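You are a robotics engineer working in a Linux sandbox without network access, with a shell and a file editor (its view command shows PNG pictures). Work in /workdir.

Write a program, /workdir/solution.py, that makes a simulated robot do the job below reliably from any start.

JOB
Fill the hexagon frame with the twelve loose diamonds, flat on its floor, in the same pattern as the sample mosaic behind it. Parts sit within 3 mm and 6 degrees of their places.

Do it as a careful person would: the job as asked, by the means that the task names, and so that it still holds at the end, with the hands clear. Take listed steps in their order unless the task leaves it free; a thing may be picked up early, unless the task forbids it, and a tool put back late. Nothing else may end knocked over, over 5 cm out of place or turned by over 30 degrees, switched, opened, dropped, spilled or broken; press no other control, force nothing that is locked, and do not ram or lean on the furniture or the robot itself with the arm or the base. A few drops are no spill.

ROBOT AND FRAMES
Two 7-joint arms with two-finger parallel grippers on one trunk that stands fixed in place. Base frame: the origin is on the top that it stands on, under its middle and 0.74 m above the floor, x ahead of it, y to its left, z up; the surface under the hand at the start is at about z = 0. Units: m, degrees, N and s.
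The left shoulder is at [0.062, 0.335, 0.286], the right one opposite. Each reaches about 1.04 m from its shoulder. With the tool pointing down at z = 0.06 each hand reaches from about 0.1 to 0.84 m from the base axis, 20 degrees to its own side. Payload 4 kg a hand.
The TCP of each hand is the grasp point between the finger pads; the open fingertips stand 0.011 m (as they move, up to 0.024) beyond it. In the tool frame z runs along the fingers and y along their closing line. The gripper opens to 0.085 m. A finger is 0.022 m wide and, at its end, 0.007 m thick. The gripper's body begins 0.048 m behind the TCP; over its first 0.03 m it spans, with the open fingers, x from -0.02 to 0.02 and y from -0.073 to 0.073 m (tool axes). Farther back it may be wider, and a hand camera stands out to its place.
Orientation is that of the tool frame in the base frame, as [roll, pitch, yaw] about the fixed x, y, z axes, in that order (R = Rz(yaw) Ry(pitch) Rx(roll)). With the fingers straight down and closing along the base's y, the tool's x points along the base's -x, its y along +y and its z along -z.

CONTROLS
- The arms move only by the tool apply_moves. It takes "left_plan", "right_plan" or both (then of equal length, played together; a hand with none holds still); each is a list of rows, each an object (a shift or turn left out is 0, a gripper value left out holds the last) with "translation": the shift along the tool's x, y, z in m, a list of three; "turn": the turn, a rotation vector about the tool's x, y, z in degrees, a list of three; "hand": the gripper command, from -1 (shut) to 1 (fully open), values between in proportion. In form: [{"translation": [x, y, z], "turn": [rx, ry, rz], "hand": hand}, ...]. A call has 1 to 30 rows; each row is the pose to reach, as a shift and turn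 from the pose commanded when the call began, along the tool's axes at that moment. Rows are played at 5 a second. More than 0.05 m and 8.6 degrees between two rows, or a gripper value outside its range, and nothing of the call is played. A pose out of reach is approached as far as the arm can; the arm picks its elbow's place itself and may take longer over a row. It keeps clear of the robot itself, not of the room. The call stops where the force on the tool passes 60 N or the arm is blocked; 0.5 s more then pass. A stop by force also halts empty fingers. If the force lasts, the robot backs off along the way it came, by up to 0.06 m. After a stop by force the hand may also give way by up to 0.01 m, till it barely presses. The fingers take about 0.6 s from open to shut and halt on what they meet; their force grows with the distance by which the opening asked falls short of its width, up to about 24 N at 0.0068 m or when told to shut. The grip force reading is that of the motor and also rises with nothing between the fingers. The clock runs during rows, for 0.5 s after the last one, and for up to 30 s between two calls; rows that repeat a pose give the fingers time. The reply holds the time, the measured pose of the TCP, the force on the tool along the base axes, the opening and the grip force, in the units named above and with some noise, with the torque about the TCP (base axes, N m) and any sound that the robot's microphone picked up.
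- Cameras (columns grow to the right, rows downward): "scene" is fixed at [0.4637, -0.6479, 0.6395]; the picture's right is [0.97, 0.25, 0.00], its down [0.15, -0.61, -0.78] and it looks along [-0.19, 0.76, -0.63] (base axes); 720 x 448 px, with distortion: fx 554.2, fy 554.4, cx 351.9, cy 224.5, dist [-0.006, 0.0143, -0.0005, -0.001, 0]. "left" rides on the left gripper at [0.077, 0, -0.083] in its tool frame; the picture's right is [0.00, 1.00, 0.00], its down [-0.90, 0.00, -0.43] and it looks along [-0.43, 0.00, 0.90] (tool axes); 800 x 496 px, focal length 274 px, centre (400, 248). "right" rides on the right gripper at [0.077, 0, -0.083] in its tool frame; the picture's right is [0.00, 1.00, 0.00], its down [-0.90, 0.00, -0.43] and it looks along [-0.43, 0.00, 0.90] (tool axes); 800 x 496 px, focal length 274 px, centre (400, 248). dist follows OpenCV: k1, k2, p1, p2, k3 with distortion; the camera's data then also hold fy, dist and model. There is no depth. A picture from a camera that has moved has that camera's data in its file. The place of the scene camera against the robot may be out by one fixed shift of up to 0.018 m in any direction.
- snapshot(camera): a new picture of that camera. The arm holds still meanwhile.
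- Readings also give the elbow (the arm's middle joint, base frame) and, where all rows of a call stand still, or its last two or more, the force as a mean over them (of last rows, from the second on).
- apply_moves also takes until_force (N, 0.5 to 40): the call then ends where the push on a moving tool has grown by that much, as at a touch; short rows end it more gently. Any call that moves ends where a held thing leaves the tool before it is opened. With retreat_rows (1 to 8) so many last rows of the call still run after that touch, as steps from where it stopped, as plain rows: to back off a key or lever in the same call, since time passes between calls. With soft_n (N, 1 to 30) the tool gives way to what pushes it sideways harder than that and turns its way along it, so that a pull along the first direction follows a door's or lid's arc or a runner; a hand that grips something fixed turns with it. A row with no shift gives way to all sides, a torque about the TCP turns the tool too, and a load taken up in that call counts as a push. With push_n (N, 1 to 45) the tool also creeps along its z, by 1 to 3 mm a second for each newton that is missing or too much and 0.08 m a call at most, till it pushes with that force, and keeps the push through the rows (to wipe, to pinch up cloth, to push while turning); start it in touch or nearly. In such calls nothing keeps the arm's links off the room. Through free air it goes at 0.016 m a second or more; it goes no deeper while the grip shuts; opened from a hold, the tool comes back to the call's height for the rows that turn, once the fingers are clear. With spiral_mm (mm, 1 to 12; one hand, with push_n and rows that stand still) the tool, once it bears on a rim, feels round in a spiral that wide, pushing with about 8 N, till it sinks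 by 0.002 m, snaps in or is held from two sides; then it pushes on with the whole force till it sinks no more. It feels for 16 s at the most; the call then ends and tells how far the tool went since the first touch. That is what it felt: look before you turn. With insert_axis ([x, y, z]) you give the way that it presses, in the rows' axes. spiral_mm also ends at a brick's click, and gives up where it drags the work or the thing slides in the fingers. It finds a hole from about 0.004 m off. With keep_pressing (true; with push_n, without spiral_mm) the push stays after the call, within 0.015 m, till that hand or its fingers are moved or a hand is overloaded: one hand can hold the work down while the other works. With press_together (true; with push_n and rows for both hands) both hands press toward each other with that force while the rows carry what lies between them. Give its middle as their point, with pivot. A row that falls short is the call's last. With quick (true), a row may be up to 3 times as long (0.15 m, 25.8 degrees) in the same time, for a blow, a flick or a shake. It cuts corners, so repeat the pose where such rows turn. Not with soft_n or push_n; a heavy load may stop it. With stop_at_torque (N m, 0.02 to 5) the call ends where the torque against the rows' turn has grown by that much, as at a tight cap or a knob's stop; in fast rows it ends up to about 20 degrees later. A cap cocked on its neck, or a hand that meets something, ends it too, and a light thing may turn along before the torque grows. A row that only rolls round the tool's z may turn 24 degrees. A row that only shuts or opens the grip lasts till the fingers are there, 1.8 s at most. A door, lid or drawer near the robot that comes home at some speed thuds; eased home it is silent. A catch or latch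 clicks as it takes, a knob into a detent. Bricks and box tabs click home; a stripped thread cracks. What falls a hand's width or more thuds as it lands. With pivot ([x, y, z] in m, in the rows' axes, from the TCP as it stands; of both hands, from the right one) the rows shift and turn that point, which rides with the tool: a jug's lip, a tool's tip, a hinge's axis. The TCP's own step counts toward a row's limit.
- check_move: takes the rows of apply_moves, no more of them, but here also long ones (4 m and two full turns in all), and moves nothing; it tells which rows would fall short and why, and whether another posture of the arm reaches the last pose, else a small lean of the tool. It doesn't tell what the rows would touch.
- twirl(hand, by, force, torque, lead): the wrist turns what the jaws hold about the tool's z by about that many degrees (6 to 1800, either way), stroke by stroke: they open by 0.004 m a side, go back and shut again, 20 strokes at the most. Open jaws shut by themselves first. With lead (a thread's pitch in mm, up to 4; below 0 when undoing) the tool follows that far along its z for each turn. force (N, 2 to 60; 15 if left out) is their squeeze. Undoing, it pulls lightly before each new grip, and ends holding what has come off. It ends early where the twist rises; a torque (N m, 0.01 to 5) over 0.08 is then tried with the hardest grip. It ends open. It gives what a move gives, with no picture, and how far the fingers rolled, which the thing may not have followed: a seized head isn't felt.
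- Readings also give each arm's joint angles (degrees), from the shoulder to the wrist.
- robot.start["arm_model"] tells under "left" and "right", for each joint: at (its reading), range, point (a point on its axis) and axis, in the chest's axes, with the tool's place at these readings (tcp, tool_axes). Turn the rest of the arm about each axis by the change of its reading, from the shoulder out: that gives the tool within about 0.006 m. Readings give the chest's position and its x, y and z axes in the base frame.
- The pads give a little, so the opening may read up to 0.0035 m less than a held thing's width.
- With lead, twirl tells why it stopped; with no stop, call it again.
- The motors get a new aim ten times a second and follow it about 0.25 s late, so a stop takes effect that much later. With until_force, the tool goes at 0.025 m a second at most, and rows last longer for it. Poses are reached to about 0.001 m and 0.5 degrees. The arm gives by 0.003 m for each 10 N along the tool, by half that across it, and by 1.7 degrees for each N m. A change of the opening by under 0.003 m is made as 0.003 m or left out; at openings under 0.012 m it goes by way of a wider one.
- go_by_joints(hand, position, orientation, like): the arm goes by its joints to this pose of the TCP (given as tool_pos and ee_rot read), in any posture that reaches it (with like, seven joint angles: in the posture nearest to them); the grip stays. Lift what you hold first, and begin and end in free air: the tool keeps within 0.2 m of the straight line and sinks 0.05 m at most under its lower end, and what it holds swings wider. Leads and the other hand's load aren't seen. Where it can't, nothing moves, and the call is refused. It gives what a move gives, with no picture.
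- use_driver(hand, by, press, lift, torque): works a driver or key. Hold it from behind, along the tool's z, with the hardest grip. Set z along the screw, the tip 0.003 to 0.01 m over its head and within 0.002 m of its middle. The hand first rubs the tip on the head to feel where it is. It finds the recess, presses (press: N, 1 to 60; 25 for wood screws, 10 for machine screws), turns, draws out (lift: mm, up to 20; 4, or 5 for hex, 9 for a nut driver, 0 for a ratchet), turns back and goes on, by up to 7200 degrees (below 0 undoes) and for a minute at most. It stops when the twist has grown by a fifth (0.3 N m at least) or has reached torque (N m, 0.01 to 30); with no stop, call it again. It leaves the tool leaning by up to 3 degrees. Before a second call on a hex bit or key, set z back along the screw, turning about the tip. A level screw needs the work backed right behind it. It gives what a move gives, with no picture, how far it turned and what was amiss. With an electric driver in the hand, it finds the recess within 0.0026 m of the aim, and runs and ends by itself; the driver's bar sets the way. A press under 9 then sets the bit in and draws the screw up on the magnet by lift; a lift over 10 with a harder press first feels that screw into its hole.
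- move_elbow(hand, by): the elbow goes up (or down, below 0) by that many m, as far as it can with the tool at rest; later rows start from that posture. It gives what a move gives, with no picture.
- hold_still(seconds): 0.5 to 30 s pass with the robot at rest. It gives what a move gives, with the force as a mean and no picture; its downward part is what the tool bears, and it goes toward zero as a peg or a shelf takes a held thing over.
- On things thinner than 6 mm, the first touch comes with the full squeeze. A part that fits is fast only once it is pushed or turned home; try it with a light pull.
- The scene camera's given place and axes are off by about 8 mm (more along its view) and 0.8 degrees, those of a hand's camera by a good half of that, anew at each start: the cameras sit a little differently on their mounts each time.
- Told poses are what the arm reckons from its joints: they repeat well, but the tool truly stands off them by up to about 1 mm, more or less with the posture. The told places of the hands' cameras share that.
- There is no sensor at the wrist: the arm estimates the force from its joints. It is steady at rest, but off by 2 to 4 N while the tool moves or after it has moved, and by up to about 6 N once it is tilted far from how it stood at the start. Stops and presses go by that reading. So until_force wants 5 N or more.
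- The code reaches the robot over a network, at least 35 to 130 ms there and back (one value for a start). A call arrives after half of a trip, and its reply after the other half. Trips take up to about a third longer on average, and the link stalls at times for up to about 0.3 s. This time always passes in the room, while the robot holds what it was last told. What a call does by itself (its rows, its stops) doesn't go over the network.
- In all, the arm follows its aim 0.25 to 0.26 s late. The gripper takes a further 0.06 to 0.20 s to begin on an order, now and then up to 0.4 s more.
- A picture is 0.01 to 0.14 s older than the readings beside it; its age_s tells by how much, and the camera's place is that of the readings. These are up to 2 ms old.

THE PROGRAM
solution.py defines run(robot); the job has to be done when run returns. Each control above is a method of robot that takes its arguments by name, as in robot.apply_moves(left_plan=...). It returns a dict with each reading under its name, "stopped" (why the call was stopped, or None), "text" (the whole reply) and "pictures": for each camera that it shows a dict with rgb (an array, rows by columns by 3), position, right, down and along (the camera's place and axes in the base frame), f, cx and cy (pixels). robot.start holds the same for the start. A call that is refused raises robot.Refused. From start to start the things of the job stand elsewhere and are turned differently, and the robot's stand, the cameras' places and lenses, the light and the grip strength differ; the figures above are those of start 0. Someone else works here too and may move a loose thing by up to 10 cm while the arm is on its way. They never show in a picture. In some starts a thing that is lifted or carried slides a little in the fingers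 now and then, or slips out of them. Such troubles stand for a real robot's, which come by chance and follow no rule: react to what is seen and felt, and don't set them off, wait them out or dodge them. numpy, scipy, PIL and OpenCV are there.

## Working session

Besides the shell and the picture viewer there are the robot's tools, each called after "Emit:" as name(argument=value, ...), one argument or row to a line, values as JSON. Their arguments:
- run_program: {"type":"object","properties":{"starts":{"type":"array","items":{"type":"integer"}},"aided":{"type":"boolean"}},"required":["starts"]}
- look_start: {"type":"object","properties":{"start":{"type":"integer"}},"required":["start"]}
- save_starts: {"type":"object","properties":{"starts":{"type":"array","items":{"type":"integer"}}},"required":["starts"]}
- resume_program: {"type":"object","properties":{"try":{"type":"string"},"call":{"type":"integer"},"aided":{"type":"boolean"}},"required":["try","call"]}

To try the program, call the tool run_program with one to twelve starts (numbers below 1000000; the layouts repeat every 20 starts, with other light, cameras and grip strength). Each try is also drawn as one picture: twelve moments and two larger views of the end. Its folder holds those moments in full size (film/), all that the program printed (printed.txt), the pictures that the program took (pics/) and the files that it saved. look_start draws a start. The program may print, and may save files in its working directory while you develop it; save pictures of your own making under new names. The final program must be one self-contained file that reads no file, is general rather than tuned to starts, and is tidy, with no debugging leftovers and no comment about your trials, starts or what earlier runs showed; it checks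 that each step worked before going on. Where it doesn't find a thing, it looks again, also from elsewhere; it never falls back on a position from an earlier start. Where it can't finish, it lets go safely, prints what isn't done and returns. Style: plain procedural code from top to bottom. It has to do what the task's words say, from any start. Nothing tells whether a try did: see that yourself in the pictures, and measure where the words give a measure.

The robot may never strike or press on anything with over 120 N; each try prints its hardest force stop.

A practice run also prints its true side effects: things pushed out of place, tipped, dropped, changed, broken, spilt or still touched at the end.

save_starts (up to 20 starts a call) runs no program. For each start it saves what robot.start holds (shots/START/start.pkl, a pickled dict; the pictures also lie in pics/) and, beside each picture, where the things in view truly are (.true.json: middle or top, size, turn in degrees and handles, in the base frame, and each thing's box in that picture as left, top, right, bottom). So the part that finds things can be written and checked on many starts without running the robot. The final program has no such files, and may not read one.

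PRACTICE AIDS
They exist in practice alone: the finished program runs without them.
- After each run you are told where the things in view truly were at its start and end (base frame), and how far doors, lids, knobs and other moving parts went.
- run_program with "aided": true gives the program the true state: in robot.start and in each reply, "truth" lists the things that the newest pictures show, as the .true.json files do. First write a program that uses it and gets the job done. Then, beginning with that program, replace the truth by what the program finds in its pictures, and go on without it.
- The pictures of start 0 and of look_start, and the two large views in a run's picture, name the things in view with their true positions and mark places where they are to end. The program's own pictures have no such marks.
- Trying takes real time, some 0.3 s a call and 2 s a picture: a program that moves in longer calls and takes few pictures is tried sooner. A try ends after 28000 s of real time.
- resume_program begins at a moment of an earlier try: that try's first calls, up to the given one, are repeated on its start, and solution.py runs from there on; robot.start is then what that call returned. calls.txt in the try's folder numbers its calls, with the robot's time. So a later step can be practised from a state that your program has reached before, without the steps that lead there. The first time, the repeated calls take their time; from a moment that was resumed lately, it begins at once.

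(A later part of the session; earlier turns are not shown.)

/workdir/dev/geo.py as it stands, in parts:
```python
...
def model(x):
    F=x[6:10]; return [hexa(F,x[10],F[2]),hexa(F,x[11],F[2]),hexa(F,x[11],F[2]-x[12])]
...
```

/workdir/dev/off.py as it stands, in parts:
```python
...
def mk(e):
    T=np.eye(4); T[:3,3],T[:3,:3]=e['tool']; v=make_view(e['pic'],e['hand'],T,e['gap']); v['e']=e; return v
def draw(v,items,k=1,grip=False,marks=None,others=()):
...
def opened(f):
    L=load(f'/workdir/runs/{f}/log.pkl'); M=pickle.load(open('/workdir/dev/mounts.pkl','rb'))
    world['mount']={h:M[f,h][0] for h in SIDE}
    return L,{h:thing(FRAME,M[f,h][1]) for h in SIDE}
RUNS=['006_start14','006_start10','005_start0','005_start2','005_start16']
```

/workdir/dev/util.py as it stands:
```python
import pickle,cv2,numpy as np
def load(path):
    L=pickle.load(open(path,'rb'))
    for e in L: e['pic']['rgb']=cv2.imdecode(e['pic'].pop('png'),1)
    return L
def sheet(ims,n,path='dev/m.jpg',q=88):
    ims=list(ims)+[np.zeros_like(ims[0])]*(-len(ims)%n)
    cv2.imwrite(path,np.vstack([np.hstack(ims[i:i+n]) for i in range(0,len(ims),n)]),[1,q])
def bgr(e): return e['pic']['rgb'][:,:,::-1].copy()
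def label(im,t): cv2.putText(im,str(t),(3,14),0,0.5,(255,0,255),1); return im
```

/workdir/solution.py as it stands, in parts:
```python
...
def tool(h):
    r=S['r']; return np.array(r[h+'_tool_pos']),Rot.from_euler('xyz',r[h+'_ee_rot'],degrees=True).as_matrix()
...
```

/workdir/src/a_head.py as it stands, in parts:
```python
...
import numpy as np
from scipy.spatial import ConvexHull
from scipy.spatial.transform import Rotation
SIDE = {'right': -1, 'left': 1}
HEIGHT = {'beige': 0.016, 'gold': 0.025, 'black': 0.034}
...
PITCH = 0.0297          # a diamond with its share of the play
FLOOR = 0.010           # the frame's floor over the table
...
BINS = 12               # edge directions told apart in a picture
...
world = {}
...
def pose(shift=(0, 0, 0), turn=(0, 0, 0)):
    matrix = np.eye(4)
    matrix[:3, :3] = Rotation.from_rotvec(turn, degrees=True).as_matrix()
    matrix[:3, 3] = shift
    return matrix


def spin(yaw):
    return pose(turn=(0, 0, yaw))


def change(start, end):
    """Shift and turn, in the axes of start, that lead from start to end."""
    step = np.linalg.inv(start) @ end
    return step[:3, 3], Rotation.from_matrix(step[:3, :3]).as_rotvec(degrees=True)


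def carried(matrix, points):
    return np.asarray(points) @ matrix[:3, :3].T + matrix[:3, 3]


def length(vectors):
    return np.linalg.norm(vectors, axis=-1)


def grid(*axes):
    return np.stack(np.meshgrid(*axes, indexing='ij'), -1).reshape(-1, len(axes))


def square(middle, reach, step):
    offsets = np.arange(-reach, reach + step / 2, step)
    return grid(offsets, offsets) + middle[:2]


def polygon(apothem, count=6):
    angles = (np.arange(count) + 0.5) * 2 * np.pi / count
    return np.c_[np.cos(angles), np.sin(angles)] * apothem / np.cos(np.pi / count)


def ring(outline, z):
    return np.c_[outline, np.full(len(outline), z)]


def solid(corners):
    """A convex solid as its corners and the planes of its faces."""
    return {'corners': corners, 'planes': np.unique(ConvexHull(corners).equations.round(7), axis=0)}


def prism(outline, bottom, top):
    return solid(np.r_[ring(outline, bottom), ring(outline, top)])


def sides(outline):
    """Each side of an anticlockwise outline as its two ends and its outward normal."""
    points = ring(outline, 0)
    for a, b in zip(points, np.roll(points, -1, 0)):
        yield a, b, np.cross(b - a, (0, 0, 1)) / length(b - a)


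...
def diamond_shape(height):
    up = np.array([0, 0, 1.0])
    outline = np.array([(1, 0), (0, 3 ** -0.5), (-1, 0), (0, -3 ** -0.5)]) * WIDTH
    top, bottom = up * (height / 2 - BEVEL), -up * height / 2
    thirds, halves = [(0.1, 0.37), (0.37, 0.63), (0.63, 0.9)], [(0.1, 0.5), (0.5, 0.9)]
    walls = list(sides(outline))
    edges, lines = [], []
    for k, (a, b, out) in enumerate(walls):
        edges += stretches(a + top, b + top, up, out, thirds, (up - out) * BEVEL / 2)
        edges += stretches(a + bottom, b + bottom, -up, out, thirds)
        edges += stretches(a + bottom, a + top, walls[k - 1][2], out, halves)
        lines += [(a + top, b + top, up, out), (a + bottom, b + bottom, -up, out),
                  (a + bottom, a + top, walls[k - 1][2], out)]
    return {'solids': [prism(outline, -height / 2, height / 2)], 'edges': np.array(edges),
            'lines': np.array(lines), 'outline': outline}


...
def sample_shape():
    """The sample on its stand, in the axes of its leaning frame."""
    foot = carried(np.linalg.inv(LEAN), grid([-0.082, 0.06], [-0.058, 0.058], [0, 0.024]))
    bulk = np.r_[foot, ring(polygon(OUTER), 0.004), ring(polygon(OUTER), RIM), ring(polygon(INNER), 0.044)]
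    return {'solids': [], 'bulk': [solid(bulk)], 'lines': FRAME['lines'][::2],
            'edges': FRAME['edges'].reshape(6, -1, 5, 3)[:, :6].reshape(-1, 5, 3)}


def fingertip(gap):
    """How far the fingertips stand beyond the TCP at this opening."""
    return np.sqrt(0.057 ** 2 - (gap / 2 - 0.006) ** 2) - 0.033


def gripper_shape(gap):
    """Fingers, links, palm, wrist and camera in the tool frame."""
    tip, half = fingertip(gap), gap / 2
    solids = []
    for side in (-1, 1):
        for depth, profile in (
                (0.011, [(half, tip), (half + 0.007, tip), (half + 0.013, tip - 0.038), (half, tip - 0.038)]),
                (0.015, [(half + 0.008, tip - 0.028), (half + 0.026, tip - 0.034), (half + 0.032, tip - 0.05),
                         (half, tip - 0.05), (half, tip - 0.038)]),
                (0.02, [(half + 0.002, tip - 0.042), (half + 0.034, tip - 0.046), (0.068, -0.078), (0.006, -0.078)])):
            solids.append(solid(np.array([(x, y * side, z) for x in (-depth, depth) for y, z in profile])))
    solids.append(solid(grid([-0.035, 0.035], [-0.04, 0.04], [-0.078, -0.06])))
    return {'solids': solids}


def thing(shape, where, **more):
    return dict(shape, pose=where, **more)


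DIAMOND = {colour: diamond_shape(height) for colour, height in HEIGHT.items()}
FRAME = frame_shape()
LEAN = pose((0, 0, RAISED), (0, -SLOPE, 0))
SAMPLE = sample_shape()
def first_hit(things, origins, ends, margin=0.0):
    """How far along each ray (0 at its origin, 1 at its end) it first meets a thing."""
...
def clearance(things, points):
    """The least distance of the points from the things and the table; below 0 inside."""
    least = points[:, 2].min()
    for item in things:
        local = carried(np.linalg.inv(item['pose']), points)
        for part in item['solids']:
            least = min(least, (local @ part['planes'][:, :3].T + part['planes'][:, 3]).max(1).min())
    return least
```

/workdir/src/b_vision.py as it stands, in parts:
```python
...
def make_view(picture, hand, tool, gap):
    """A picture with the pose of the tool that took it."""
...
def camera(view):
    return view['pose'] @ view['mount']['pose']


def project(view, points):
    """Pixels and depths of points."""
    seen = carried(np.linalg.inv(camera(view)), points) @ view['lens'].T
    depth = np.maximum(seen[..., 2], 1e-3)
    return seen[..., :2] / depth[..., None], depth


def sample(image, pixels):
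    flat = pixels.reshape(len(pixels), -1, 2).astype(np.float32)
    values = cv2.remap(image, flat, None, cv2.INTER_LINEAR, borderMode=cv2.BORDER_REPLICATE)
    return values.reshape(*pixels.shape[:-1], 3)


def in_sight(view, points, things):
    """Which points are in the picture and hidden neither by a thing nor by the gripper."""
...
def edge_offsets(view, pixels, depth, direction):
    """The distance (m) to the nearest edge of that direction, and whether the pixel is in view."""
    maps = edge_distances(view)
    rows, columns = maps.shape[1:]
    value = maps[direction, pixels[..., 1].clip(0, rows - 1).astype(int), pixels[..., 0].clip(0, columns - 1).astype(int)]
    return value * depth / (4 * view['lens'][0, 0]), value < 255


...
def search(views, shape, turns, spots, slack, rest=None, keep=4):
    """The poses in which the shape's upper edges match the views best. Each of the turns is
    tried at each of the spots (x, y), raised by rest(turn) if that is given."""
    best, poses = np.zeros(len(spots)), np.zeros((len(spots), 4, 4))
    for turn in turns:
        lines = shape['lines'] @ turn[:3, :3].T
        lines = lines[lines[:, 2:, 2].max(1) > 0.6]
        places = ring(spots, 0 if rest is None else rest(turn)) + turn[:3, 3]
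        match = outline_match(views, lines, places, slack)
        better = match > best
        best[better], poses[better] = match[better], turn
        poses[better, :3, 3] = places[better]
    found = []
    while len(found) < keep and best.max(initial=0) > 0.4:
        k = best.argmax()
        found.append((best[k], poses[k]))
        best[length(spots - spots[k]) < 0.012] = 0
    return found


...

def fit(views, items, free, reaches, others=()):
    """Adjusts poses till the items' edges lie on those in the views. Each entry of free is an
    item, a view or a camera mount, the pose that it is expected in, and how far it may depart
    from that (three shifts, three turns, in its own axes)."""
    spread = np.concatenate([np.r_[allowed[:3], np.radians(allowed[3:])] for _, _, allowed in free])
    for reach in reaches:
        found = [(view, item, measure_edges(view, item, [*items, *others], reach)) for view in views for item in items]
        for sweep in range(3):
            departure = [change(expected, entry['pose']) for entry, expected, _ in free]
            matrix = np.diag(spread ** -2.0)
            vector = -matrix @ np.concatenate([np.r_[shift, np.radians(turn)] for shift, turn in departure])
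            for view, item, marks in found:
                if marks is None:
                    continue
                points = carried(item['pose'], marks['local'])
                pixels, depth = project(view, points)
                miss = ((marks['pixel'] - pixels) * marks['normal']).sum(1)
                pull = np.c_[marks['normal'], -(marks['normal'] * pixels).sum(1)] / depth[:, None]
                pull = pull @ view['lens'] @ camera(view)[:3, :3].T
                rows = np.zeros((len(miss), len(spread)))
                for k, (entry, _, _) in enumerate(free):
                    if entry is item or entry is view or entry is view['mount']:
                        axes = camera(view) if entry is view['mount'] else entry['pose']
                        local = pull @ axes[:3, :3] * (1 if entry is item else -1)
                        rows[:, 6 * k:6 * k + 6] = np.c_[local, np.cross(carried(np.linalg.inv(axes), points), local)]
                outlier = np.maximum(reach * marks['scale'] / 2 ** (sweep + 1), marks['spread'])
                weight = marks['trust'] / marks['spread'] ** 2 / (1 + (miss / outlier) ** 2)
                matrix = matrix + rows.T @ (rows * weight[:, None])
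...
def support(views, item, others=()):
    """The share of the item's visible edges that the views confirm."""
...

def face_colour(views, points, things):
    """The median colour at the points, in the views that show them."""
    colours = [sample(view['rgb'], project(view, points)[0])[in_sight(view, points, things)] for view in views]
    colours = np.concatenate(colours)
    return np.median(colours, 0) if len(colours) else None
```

```bash
cd /workdir; python3 - <<'E'
s=open('src/a_head.py').read()
a=s.index('def gripper_shape'); b=s.index('def thing(')
s=s[:a]+'''def gripper_shape(gap):
    """Fingers, links and palm in the tool frame, and points all over them, the wrist and the camera."""
    tip, half = fingertip(gap), gap / 2
    solids = [solid(grid([-0.035, 0.035], [-0.04, 0.04], [-0.078, -0.06]))]
    for side in (-1, 1):
        for depth, profile in (
                (0.011, [(half, tip), (half + 0.007, tip), (half + 0.013, tip - 0.038), (half, tip - 0.038)]),
                (0.018, [(half, tip - 0.04), (half + 0.014, tip - 0.037), (half + 0.031, tip - 0.051),
                         (0.07, -0.068), (0.066, -0.08), (0.006, -0.08)])):
            solids.append(solid(np.array([(x, y * side, z) for x in (-depth, depth) for y, z in profile])))
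    blocks = [grid([0.06, 0.098], [-0.02, 0.02], [-0.12, -0.068]), grid([-0.065, 0.045], [-0.042, 0.042], [-0.2, -0.07])]
    points = []
    for corners in [part['corners'] for part in solids] + blocks:
        a, b = np.triu_indices(len(corners), 1)
        points += [corners[a] + (corners[b] - corners[a]) * share for share in np.linspace(0, 1, 7)]
    return {'solids': solids, 'points': np.unique(np.concatenate(points).round(4), axis=0)}


'''+s[b:]
s=s.replace('''    return {'solids': [], 'bulk': [solid(bulk)], 'lines'""",'''[:0]+"'solids': [], 'bulk': [solid(bulk)],","'solids': [], 'bulk': solid(bulk),")
s=s.replace('''    return {'solids': [prism(outline, -height / 2, height / 2)], 'edges': np.array(edges),
            'lines': np.array(lines), 'outline': outline}''','''    body = prism(outline, -height / 2, height / 2)
    return {'solids': [body], 'edges': np.array(edges), 'lines': np.array(lines), 'points': scatter([body['corners']]),
            'faces': np.array([(a + b) / 2 for a, b, _ in walls] + [top, bottom])}''')
s=s.replace('''    points = []
    for corners in [part['corners'] for part in solids] + blocks:
        a, b = np.triu_indices(len(corners), 1)
        points += [corners[a] + (corners[b] - corners[a]) * share for share in np.linspace(0, 1, 7)]
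    return {'solids': solids, 'points': np.unique(np.concatenate(points).round(4), axis=0)}
''','''    return {'solids': solids, 'points': scatter([part['corners'] for part in solids] + blocks)}
''')
s=s.replace('''def sides(outline):''','''def scatter(corner_sets):
    """Points on all lines between the corners of each set."""
    points = [a + (b - a) * share for corners in corner_sets for a, b in [corners[np.array(np.triu_indices(len(corners), 1))]]
              for share in np.linspace(0, 1, 7)]
    return np.unique(np.concatenate(points).round(4), axis=0)


def sides(outline):''')
s=s.replace('''    least = points[:, 2].min()
    for item in things:
        local = carried(np.linalg.inv(item['pose']), points)
        for part in item['solids']:
''','''    least = points[:, 2].min()
    for item in things:
        local = carried(np.linalg.inv(item['pose']), points)
        local = local[length(local) < 0.03 + max(length(part['corners']).max() for part in item['solids'])]
        for part in item['solids'] if len(local) else ():
''')
s=s.replace('''def change(start, end):''','''def heading(matrix):
    return np.degrees(np.arctan2(matrix[1, 0], matrix[0, 0]))


def change(start, end):''')
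open('src/a_head.py','w').write(s)
s=open('src/b_vision.py').read()
s=s.replace('''    from that (three shifts, three turns, in its own axes)."""
    spread = np.concatenate([np.r_[allowed[:3], np.radians(allowed[3:])] for _, _, allowed in free])
''','''    from that (see leeway)."""
    stiffness = block_diag(*[allowed for _, _, allowed in free])
''').replace("matrix = np.diag(spread ** -2.0)","matrix = stiffness").replace("len(miss), len(spread)","len(miss), len(vector)")
s=s.replace('''def fit(views''','''def leeway(shifts, turns, axes=np.eye(3)):
    """How stiffly a pose is held that may be off by these shifts along and turns about the axes
    (given in its own frame)."""
    both = block_diag(axes, axes)
    return both @ np.diag(np.r_[np.ones(3) * shifts, np.ones(3) * np.radians(turns)] ** -2.0) @ both.T


def fit(views''')
s=s[:s.index('def face_colour')]+'''def shades(view, points, things):
    """The colours at those of the points that the view shows, against the picture's usual colour."""
    usual = np.median(view['rgb'][:len(view['rgb']) // 2:4, ::4].reshape(-1, 3), 0)
    return ((sample(view['rgb'], project(view, points)[0]) + 1.0) / usual)[in_sight(view, points, things)]


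'''
open('src/b_vision.py','w').write(s)
s=open('src/a_head.py').read()
s=s.replace("from scipy.spatial import ConvexHull","from scipy.linalg import block_diag\nfrom scipy.spatial import ConvexHull")
open('src/a_head.py','w').write(s)
E
cat > src/c_find.py <<'E'
# ---------------------------------------------------------------- finding things in pictures

VIEW_ERROR = leeway((0.0004, 0.0004, 0.0003), 0.08)     # of a told tool pose, among views of one arm
MOUNT_ERROR = leeway(0.006, 0.6)                        # of a told camera mount
UPRIGHT = [spin(yaw) for yaw in np.arange(0, 180, 7.5)]
LYING = [spin(yaw) @ pose(turn=(90, 0, 0)) @ spin(30) for yaw in np.arange(0, 360, 7.5)]
FLIP = pose(turn=(180, 0, 0))


def resting(item, shift, turn, rise=1e-5, tilt=1e-3):
    """The freedom of a thing that slides and turns on a level top."""
    return item, item['pose'], leeway((shift, shift, rise), (tilt, tilt, turn), item['pose'][:3, :3].T)


def find_frame(views):
    """The frame as it shows best in one of the views, or None."""
    spots = grid(np.arange(0.12, 0.56, 0.005), np.arange(-0.25, 0.3, 0.005))
    best, frame = 0.55, None
    for view in views:
        for where in search([view], FRAME, [spin(yaw) for yaw in range(-30, 30, 5)], spots, 0.005, keep=2):
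            trial = thing(FRAME, where)
            fit([view], [trial], [resting(trial, 0.01, 5, 0.01, 0.5)], (0.005, 0.003, 0.002))
            share = support([view], trial)
            if share > best:
                best, frame = share, thing(FRAME, pose((*trial['pose'][:2, 3], 0), (0, 0, heading(trial['pose']))))
    return frame


def fit_mount(views, frame, others):
    """Finds where the camera sits on its hand from views of the frame from all round.
    Gives the frame as this arm reckons it, or None if the views disagree."""
    frame, mount = dict(frame), views[0]['mount']
    turns = [pose((0, 0, z), (0, 0, heading(frame['pose']))) for z in np.arange(-0.018, 0.019, 0.003)]
    shown = []
    for view in views:
        for where in search([view], FRAME, turns, square(frame['pose'][:3, 3], 0.027, 0.003), 0.004, keep=1):
            view['pose'] = frame['pose'] @ np.linalg.inv(where) @ view['told']
            fit([view], [frame], [(view, view['pose'], leeway(0.005, 1))], (0.004, 0.002), others)
            if support([view], frame, others) > 0.5:
                shown.append(view)
    free = [(mount, mount['told'], MOUNT_ERROR), resting(frame, 0.02, 5)]
    fit(shown, [frame], free + [(view, view['told'], VIEW_ERROR) for view in shown], (0.003, 0.002, 0.001, 0.001), others)
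    agree = [view for view in shown
             if support([view], frame, others) > 0.5 and length(change(view['told'], view['pose'])[0]) < 0.0015]
    for view in views:
        view.pop('distances', None)
        if not any(view is other for other in shown):
            view['pose'] = view['told']
    return frame if len(agree) >= 5 else None


def find_sample(views, spots, yaws):
    """The sample at one of the spots, turned by one of the yaws, or None."""
    best, found = 0.35, None
    for where in search(views, SAMPLE, [spin(yaw) @ LEAN for yaw in yaws], spots, 0.005, keep=6):
        trial = thing(SAMPLE, where)
        fit(views, [trial], [resting(trial, 0.005, 3, 0.001, 0.5)], (0.005, 0.003, 0.002))
        share = support(views, trial)
        if share > best:
            best, found = share, trial
    return found


def tilings(cells, colours):
    """All ways to pair the triangular cells into diamonds of one colour each."""
    if not colours:
        yield []
        return
    first = min(colours)
    for other in colours:
        if other != first and colours[other] == colours[first] and length(cells[other] - cells[first]) < PITCH * 0.7:
            for rest in tilings(cells, {k: colours[k] for k in colours if k not in (first, other)}):
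                yield [(first, other)] + rest


def read_pattern(view, model):
    """The sample's diamonds as colour and pose in its frame, or None if they are not clear."""
    knots = grid(range(-3, 3), range(-3, 3)) @ np.array([(0, 2), (3 ** 0.5, 1)]) / 3 ** 0.5
    cells = np.r_[knots + (1 / 3, 3 ** -0.5), knots + (2 / 3, 2 * 3 ** -0.5)] * PITCH
    cells = cells[(cells @ polygon(1)[:, ::-1].T).max(1) < 2.2 * PITCH]
    patches = [shades(view, carried(model['pose'], ring(square(cell, 0.003, 0.001), FLOOR + HEIGHT['gold'])), [])
               for cell in cells]
    if min(len(patch) for patch in patches) == 0:
        return None
    red, green, blue = np.array([np.median(patch, 0) for patch in patches]).T
    by_yellow = np.argsort(blue / (red + green))
    by_light = by_yellow[8:][np.argsort((2 * red - blue)[by_yellow[8:]])]
    colours = dict(zip([*by_yellow[:8], *by_light], ['gold'] * 8 + ['black'] * 8 + ['beige'] * 8))
    best, pattern = 0.4, None
    for pairs in tilings(cells, colours):
        trial = []
        for a, b in pairs:
            run = cells[b] - cells[a]
            trial.append((colours[a], pose((*(cells[a] + cells[b]) / 2, FLOOR + HEIGHT[colours[a]] / 2),
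                                           (0, 0, np.degrees(np.arctan2(run[1], run[0]))))))
        pieces = [thing(DIAMOND[colour], model['pose'] @ where) for colour, where in trial]
        share = np.mean([support([view], piece, pieces) for piece in pieces])
        if share > best:
            best, pattern = share, trial
    return pattern


def colour_match(views, piece, others):
    """How well the piece's faces have its colour in the views (0 to 1)."""
    points = np.concatenate([face + 0.45 * (piece['faces'][abs(piece['faces'] @ face) < 1e-9] - 0) for face in piece['faces']])
    seen = np.concatenate([shades(view, carried(piece['pose'], points), [piece, *others]) for view in views])
    if not len(seen):
        return 0.0
    yellow, light = 1 - seen[:, 2] / seen[:, 0], seen.mean(1)
    gold = yellow > 0.45
    black = (yellow < 0.12) & (light < 0.95)
    likeness = {'gold': gold + 0.5 * (~gold & ~black), 'black': black, 'beige': ~gold & ~black}
    return likeness[piece['colour']].mean()


def confidence(views, piece, others):
    return support(views, piece, others) * (0.4 + 0.6 * colour_match(views, piece, others))


def busy_spots(views, spots, height, reach=0.018):
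    """Which spots have edges near them in most of the views that show them."""
    votes = np.zeros(len(spots))
    for view in views:
        offset, shown = edge_offsets(view, *project(view, ring(spots, height)), BINS)
        votes += shown * np.where(offset < reach, 1, -1)
    return votes > 0


def standing_diamonds(views, colours, spots, others):
    """What may be diamonds of these colours, standing on the table at some of the spots."""
    spots = spots[first_hit(others, ring(spots, 0.3), ring(spots, 0.001)) > 1]
    trials = []
    for colour in colours:
        height = HEIGHT[colour]
        turns = [pose((0, 0, height / 2)) @ turn for turn in UPRIGHT]
        for where in search(views, DIAMOND[colour], turns, spots[busy_spots(views, spots, height)], 0.0045, keep=16):
            piece = thing(DIAMOND[colour], where, colour=colour)
            fit(views, [piece], [resting(piece, 0.004, 8)], (0.004, 0.002, 0.0015), others)
            piece['share'] = confidence(views, piece, others)
            trials.append(piece)
    return trials


E
python3 - <<'E'
s=open('/workdir/src/b_vision.py').read()
s=s.replace("found.append((best[k], poses[k]))","found.append(poses[k])")
open('/workdir/src/b_vision.py','w').write(s)
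s=open('/workdir/src/c_find.py').read()
s=s.replace("""    points = np.concatenate([face + 0.45 * (piece['faces'][abs(piece['faces'] @ face) < 1e-9] - 0) for face in piece['faces']])
    seen = np.concatenate([shades(view, carried(piece['pose'], points), [piece, *others]) for view in views])
""","""    seen = np.concatenate([shades(view, carried(piece['pose'], piece['faces']), [piece, *others]) for view in views])
""")
open('/workdir/src/c_find.py','w').write(s)
s=open('/workdir/src/a_head.py').read()
s=s.replace("""            'faces': np.array([(a + b) / 2 for a, b, _ in walls] + [top, bottom])}""","""            'faces': np.r_[ring(outline / 2, height / 2), ring(outline / 2, -height / 2),
                           [a + (b - a) * share for a, b, _ in walls for share in (0.3, 0.7)]]}""")
open('/workdir/src/a_head.py','w').write(s)
E
cat > src/d_move.py <<'E'
# ---------------------------------------------------------------- moving the arms

SHOULDER = {hand: np.array([0.062, 0.335 * side]) for hand, side in SIDE.items()}
OPEN = 0.085
TOUCH = 7               # N that end a move at a touch


def measured(hand):
    turn = Rotation.from_euler('xyz', world['reply'][hand + '_ee_rot'], degrees=True)
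    return pose(world['reply'][hand + '_tool_pos'], turn.as_rotvec(degrees=True))


def opening(hand):
    return world['reply'][hand + '_finger_gap']


def pointing_down(place, yaw, lean=0):
    """At yaw 0 the camera is on the robot's side of the hand; a lean tips its view that way."""
    return pose(place, (0, 0, yaw)) @ pose(turn=(0, 180 + lean, 0))


def raised(tool, rise):
    return pose((0, 0, rise)) @ tool


def arm_terms(hand, tool):
    """A tool pose as the arm has it: reach and bearing from the shoulder, height, the wrist's
    roll from its one stop (0) to its other (360), and the two parts of the tool's lean."""
    x, y = tool[:2, 3] - SHOULDER[hand]
    bearing = np.degrees(np.arctan2(y, x))
    turn = Rotation.from_matrix(tool[:3, :3] @ np.diag([-1, 1, -1]))
    yaw = 2 * np.degrees(np.arctan2(*turn.as_quat()[2:]))
    lean = (turn * Rotation.from_euler('z', -yaw, degrees=True)).as_rotvec(degrees=True)
    return np.array([np.hypot(x, y), bearing, tool[2, 3], SIDE[hand] * (yaw - bearing) % 360, *lean[:2]])


def from_terms(hand, terms):
    reach, bearing, height, roll, lean_x, lean_y = terms
    place = carried(pose((*SHOULDER[hand], height), (0, 0, bearing)), (reach, 0, 0))
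    return pose(place, (lean_x, lean_y, 0)) @ pointing_down((0, 0, 0), bearing + SIDE[hand] * roll)


def route(hand, stops, step=0.04, turn=7.5):
    """Poses from the hand's aim through the stops, in arcs round its shoulder."""
    poses = [world['aim'][hand]]
    for stop in stops:
        start, end = arm_terms(hand, poses[-1]), arm_terms(hand, stop)
        span = end - start
        way = length([span[0], np.radians(span[1]) * max(start[0], end[0]), span[2]])
        angle = abs(span[1] + SIDE[hand] * span[3]) + length(span[4:])
        count = int(max(way / step, angle / turn)) + 1
        poses += [from_terms(hand, start + span * k / count) for k in range(1, count + 1)]
    return poses[1:]


def as_rows(hand, poses, gap=None):
    rows, last = [], np.zeros(3)
    for goal in poses:
        shift, turn = change(world['aim'][hand], goal)
        if length(turn) > 1:
            turn = min(turn, turn * (1 - 360 / length(turn)), key=lambda way: length(way - last))
        last = turn
        rows.append({'translation': shift.tolist(), 'turn': turn.tolist()})
        if gap is not None:
            rows[-1]['hand'] = 2 * gap / OPEN - 1
    return rows


def play(hand, poses, gap=None, **options):
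    """Moves through the poses. False if the hand was stopped or fell short."""
    for first in range(0, len(poses), 22):
        part = poses[first:first + 22]
        world['reply'] = world['robot'].apply_moves(**{hand + '_plan': as_rows(hand, part, gap)}, **options)
        shift, turn = change(part[-1], measured(hand))
        short = bool(world['reply']['stopped']) or length(shift) > 0.003 or length(turn) > 1.5
        share = 1 if short else 0.4
        world['aim'][hand] = part[-1] @ pose(shift * share, turn * share)
        if short:
            return False
    return True


def go(hand, *stops, step=0.04, gap=None, **options):
    poses = route(hand, stops, step)
    return play(hand, poses + poses[-1:], gap, **options)


def set_gap(hand, gap):
    return play(hand, [world['aim'][hand]] * 3, gap)


def reachable(hand, stops):
    poses = route(hand, stops, 0.25, 80)
    try:
        return 'fall short' not in world['robot'].check_move(**{hand + '_plan': as_rows(hand, poses)})['text']
    except world['robot'].Refused:
        return False


def look(hand):
    picture = world['robot'].snapshot(camera=hand)['pictures'][hand]
    return make_view(picture, hand, measured(hand), opening(hand))


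def obstacles(*apart):
    """All known things but these."""
    return [item for item in world['fixtures'] + world['pieces'] if not any(item is other for other in apart)]


def over_the_top(hand, goal, points, others):
    """Stops on a way to the goal that keeps the points (tool frame) above the things between."""
    start = world['aim'][hand]
    for level in np.arange(max(start[2, 3], goal[2, 3]), 0.3, 0.02):
        stops = [raised(end, level - end[2, 3]) for end in (start, goal)]
        swept = np.concatenate([carried(tool, points) for tool in route(hand, stops, 0.025, 15)])
        if clearance(others, swept[swept[:, 2] < max(0.16, swept[:, 2].min() + 0.01)]) > 0.006:
            break
    return stops + [goal]


def travel(hand, goal, gap=None, load=None):
    """Moves to the goal over whatever is in the way; load is the held piece in the tool frame."""
    points = gripper_shape(max(opening(hand), gap or 0))['points']
    if load is not None:
        points = np.r_[points, carried(load['pose'], load['points'])]
    stops = over_the_top(hand, goal, points, obstacles())
    return go(hand, *distinct(world['aim'][hand], stops), gap=gap)


def distinct(start, stops):
    """The stops without those that are no step from the one before."""
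    before = [start] + stops
    return [stop for k, stop in enumerate(stops) if k == len(stops) - 1 or abs(stop - before[k]).max() > 1e-3]


def rest_pose(hand, bearing):
    """High up, with the arm turned outward by that bearing."""
    return from_terms(hand, (0.36 if bearing < 60 else 0.45, bearing * SIDE[hand], 0.34, 120, 0, 0))


def straighten(hand, bearing):
    """Brings the arm into its plain posture, elbow up, at a rest pose."""
    goal = rest_pose(hand, bearing)
    world['reply'] = world['robot'].go_by_joints(
        hand=hand, position=goal[:3, 3].tolist(), like=[-bearing, 15, 0, 88, 0, 77, 60],
        orientation=Rotation.from_matrix(goal[:3, :3]).as_euler('xyz', degrees=True).tolist())
    world['aim'][hand] = measured(hand)


def park(hand):
    """Swings the arm out to its side, where it leaves the table to the other."""
    aim = world['aim'][hand]
    go(hand, raised(aim, max(0.16 - aim[2, 3], 0)), rest_pose(hand, -10), rest_pose(hand, 55), rest_pose(hand, 80))
    straighten(hand, 80)
    world['hand'] = None


def bring_in(hand):
    if world['hand'] is not None:
        park(world['hand'])
    world['hand'] = hand
    go(hand, rest_pose(hand, 55), rest_pose(hand, -10), from_terms(hand, (0.42, -30 * SIDE[hand], 0.22, 120, 0, 0)), gap=OPEN)


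E
cat > dev/t.py <<'E'
exec(open('dev/off.py').read())
# in-hand and hover fits on the logged fills
for f in RUNS[:2]:
    L,F=opened(f); placed=[]
    for i,e in enumerate(L):
        if e['tag']!='over' or i+5>=len(L) or L[i+4]['tag']!='hover': continue
        h=e['hand']; V={x['tag']:mk(x) for x in L[i:i+8]}; c='beige gold black'.split()[int(round((V['open']['told'][2,3]-0.0328)/0.009))]
        t0=time.time(); tr=standing_diamonds([V['over']],[c],square(V['open']['told'][:3,3],0.008,0.004),[F[h]]); d=max(tr,key=lambda d:d['share']); a=d['pose'].copy(); s1=d['share']
        fit([V['open']],[d],[resting(d,.002,3)],(.002,.0015,.001),[F[h]]); s2=confidence([V['open']],d,[F[h]])
        g=lambda T,v:np.linalg.inv(v['pose'])@T
        G=g(d['pose'],V['open']); out=f"{f[-2:]} {h[0]} {c:5} {s1:.2f} {s2:.2f} over{g(a,V['open'])[:2,3]*1e3} open{G[:3,3]*1e3}"
        y=heading(G); y0=min([30,-30,150,-150],key=lambda q:abs(q-y)); G=pose((G[0,3],0,G[2,3]),(0,0,y0))@FLIP
        for tag in ['shut','lifted','hover','entry']:
            v=V[tag]; v['gripper']={'solids':[]}; p=thing(DIAMOND[c],v['pose']@G,colour=c)
            fit([v],[p],[(p,p['pose'],leeway((.003,.0005,.003),(.3,5,.5),G[:3,:3].T))],(.003,.002,.001,.001))
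            D=g(p['pose'],v); w=Rotation.from_matrix(D[:3,:3]@G[:3,:3].T).as_rotvec(degrees=True)
            out+=f" |{(D-G)[0,3]*1e3:5.1f}{(D-G)[1,3]*1e3:5.1f}{(D-G)[2,3]*1e3:5.1f}{w[1]:5.1f} {support([v],p):.2f}"
        print(out)
E
python3 dev/t.py
```

```text
14 r beige 0.61 0.70 over[-1.18  0.7 ] open[ 0.23  0.67 24.7 ] | -1.2 -0.1  2.0 -3.8 0.74 | -2.6  0.2  3.7 -4.9 0.74 | -1.6 -0.4  2.0  1.2 0.74 | -1.9 -0.6  3.1 -3.8 0.86
14 r beige 0.88 0.81 over[-0.81 -1.39] open[-0.85 -1.3  24.6 ] | -0.6  0.1  1.1  1.3 0.80 | -1.0 -0.1  1.5  1.0 0.72 | -0.4  0.1  0.9  1.7 0.84 | -1.4  0.6  3.1 -3.2 0.81
14 l beige 0.74 0.77 over[-0.95  0.09] open[-1.5 -0.2 24.5] | -0.6 -0.0  1.6 -4.1 0.80 | -0.6 -0.1  1.7 -3.9 0.79 | -0.2 -0.2  0.6  1.3 0.80 | -0.2 -0.2  0.5  1.1 0.82
14 l beige 0.89 0.84 over[-0.98 -0.22] open[-1.39 -0.07 24.4 ] | -0.6 -0.3  1.4  0.3 0.80 | -0.6 -0.1  1.3  0.6 0.78 | -0.5 -0.2  1.2  0.4 0.79 | -0.5 -0.1  1.8 -4.0 0.81
14 l gold  0.71 0.82 over[-0.13 -0.22] open[-0.31 -0.3  29.5 ] | -1.8 -0.0  2.1  0.5 0.86 | -1.8 -0.0  1.9  0.9 0.84 | -1.5  0.1  1.9  1.4 0.88 | -1.5  0.0  1.9  1.3 0.86
14 r gold  0.79 0.85 over[-1.1   0.18] open[-1.52  0.09 28.9 ] | -0.7 -0.1  2.2  1.1 0.88 | -0.7 -0.1  2.2  1.1 0.90 |  0.2  0.1  1.4 -3.9 0.80 |  0.1 -0.0  1.5 -3.5 0.82
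14 r gold  0.78 0.88 over[ 0.45 -0.31] open[-0.41 -0.32 29.2 ] | -0.9 -0.0  1.6  0.7 0.91 | -1.1 -0.1  1.9  1.0 0.90 | -0.6 -0.2  2.0 -2.9 0.85 | -0.5  0.0  1.2  0.8 0.81
14 r gold  0.76 0.82 over[-0.24  0.74] open[ 0.04  0.63 29.4 ] | -1.7 -0.0  1.7 -3.7 0.86 | -1.7 -0.1  1.6 -4.1 0.85 | -1.7 -0.1  1.8 -3.8 0.81 | -1.8 -0.1  1.9 -3.3 0.85
14 r black 0.93 0.87 over[ 0.46 -0.09] open[ 0.01 -0.22 33.9 ] | -0.9  0.0  1.6  0.8 0.91 | -1.0  0.0  1.7  0.7 0.91 | -0.6  0.0  1.3  0.9 0.85 | -0.7  0.1  1.4  1.1 0.87
14 r black 0.90 0.78 over[0.04 0.42] open[-0.29  0.32 34.1 ] | -1.0  0.1  2.1  0.5 0.83 | -0.8  0.1  1.8  0.2 0.88 | -0.8 -0.0  1.7  0.8 0.87 | -0.9  0.0  1.8  0.7 0.90
14 l black 0.82 0.80 over[0.37 0.91] open[-0.33  0.91 34.3 ] | -0.7 -0.1  1.4  1.4 0.82 | -0.5 -0.1  1.2  1.2 0.90 | -0.3 -0.0  0.9  1.1 0.89 | -0.2 -0.1  0.8  1.1 0.89
14 l black 0.85 0.87 over[ 0.18 -0.31] open[-0.21 -0.2  33.6 ] | -0.9 -0.1  1.5  0.8 0.90 | -1.0 -0.1  1.5  0.7 0.91 | -0.8 -0.1  1.3  0.6 0.88 | -0.6 -0.1  1.2  0.8 0.89
10 l beige 0.88 0.75 over[-0.55  0.46] open[-0.94  0.2  25.4 ] | -0.8  0.1  1.8 -5.5 0.82 | -0.6 -0.0  1.8 -3.7 0.70 | -1.4  0.1  3.2 -5.0 0.75 |  0.2 -0.1  1.1 -3.7 0.71
10 l beige 0.71 0.70 over[-1.07  0.43] open[-0.39  0.41 24.9 ] | -0.8  0.0  1.5 -4.7 0.75 | -1.0  0.1  1.2 -5.0 0.76 | -0.2  0.1  0.8 -3.2 0.77 | -0.3  0.2  1.0 -3.7 0.79
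10 l beige 0.83 0.61 over[-0.63  0.11] open[-0.55  0.06 24.8 ] | -1.0 -0.1  2.5 -5.3 0.74 | -1.3  0.0  2.0  1.4 0.68 | -0.1  0.1  0.3  1.4 0.69 |  0.3 -0.0  0.5 -4.6 0.74
10 l gold  0.48 0.75 over[0.28 0.27] open[ 0.28  0.49 29.6 ] | -2.8  0.3  3.8 -4.0 0.80 | -3.0  0.2  3.9 -4.1 0.86 | -2.6  0.1  3.3  2.4 0.81 | -1.7  0.3  2.1  2.2 0.84
10 r gold  0.64 0.85 over[-0.04 -0.56] open[-0.71 -0.17 29.4 ] | -1.4 -0.3  2.4 -3.2 0.83 | -1.1 -0.1  1.7 -3.7 0.87 | -1.0  0.0  1.0  1.0 0.88 | -1.1 -0.0  1.2  1.3 0.87
10 r gold  0.69 0.82 over[ 0.1  -0.22] open[-0.62  0.65 29.4 ] | -0.9  0.1  1.1 -3.4 0.82 | -1.4  0.1  1.2  1.1 0.88 | -1.1  0.0  0.9  1.1 0.87 | -1.0  0.0  0.8  1.1 0.88
10 l black 0.78 0.74 over[-0.73 -1.03] open[-0.83 -0.74 33.7 ] | -1.3  0.1  2.4  0.9 0.75 | -1.9  0.0  3.2  0.9 0.83 | -1.5  0.0  3.0  1.4 0.84 | -1.5 -0.0  3.1  1.3 0.79
10 l black 0.74 0.82 over[-0.19  0.01] open[-0.97 -0.21 33.5 ] | -0.3 -0.1  2.9  1.0 0.86 | -0.5 -0.1  3.0  0.3 0.87 |  0.0  0.1  2.6  1.4 0.80 |  0.1 -0.0  2.7  1.6 0.85
```

```bash
cd /workdir; cat > dev/t.py <<'E'
exec(open('dev/off.py').read())
ims=[]
L,F=opened(RUNS[0])
for i in [31,63,95]:
        e=L[i]; h=e['hand']; V={x['tag']:mk(x) for x in L[i:i+8]}; c='beige gold black'.split()[int(round((V['open']['told'][2,3]-0.0328)/0.009))]
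        tr=standing_diamonds([V['over']],[c],square(V['open']['told'][:3,3],0.008,0.004),[F[h]]); d=max(tr,key=lambda d:d['share'])
        fit([V['open']],[d],[resting(d,.002,3)],(.002,.0015,.001),[F[h]])
        G=np.linalg.inv(V['open']['pose'])@d['pose']; y=heading(G); y0=min([30,-30,150,-150],key=lambda q:abs(q-y)); G=pose((G[0,3],0,G[2,3]),(0,0,y0))@FLIP
        ims.append(draw(V['open'],[d],5,marks=.0015)[1100:1850,1700:2300])
        v=V['lifted']; v['gripper']={'solids':[]}; p=thing(DIAMOND[c],v['pose']@G,colour=c)
        ims.append(draw(v,[p],5,marks=.0015)[1100:1850,1700:2300])
sheet(ims[0::2]+ims[1::2],3)
E
python3 dev/t.py
```

```text
(no output)
```

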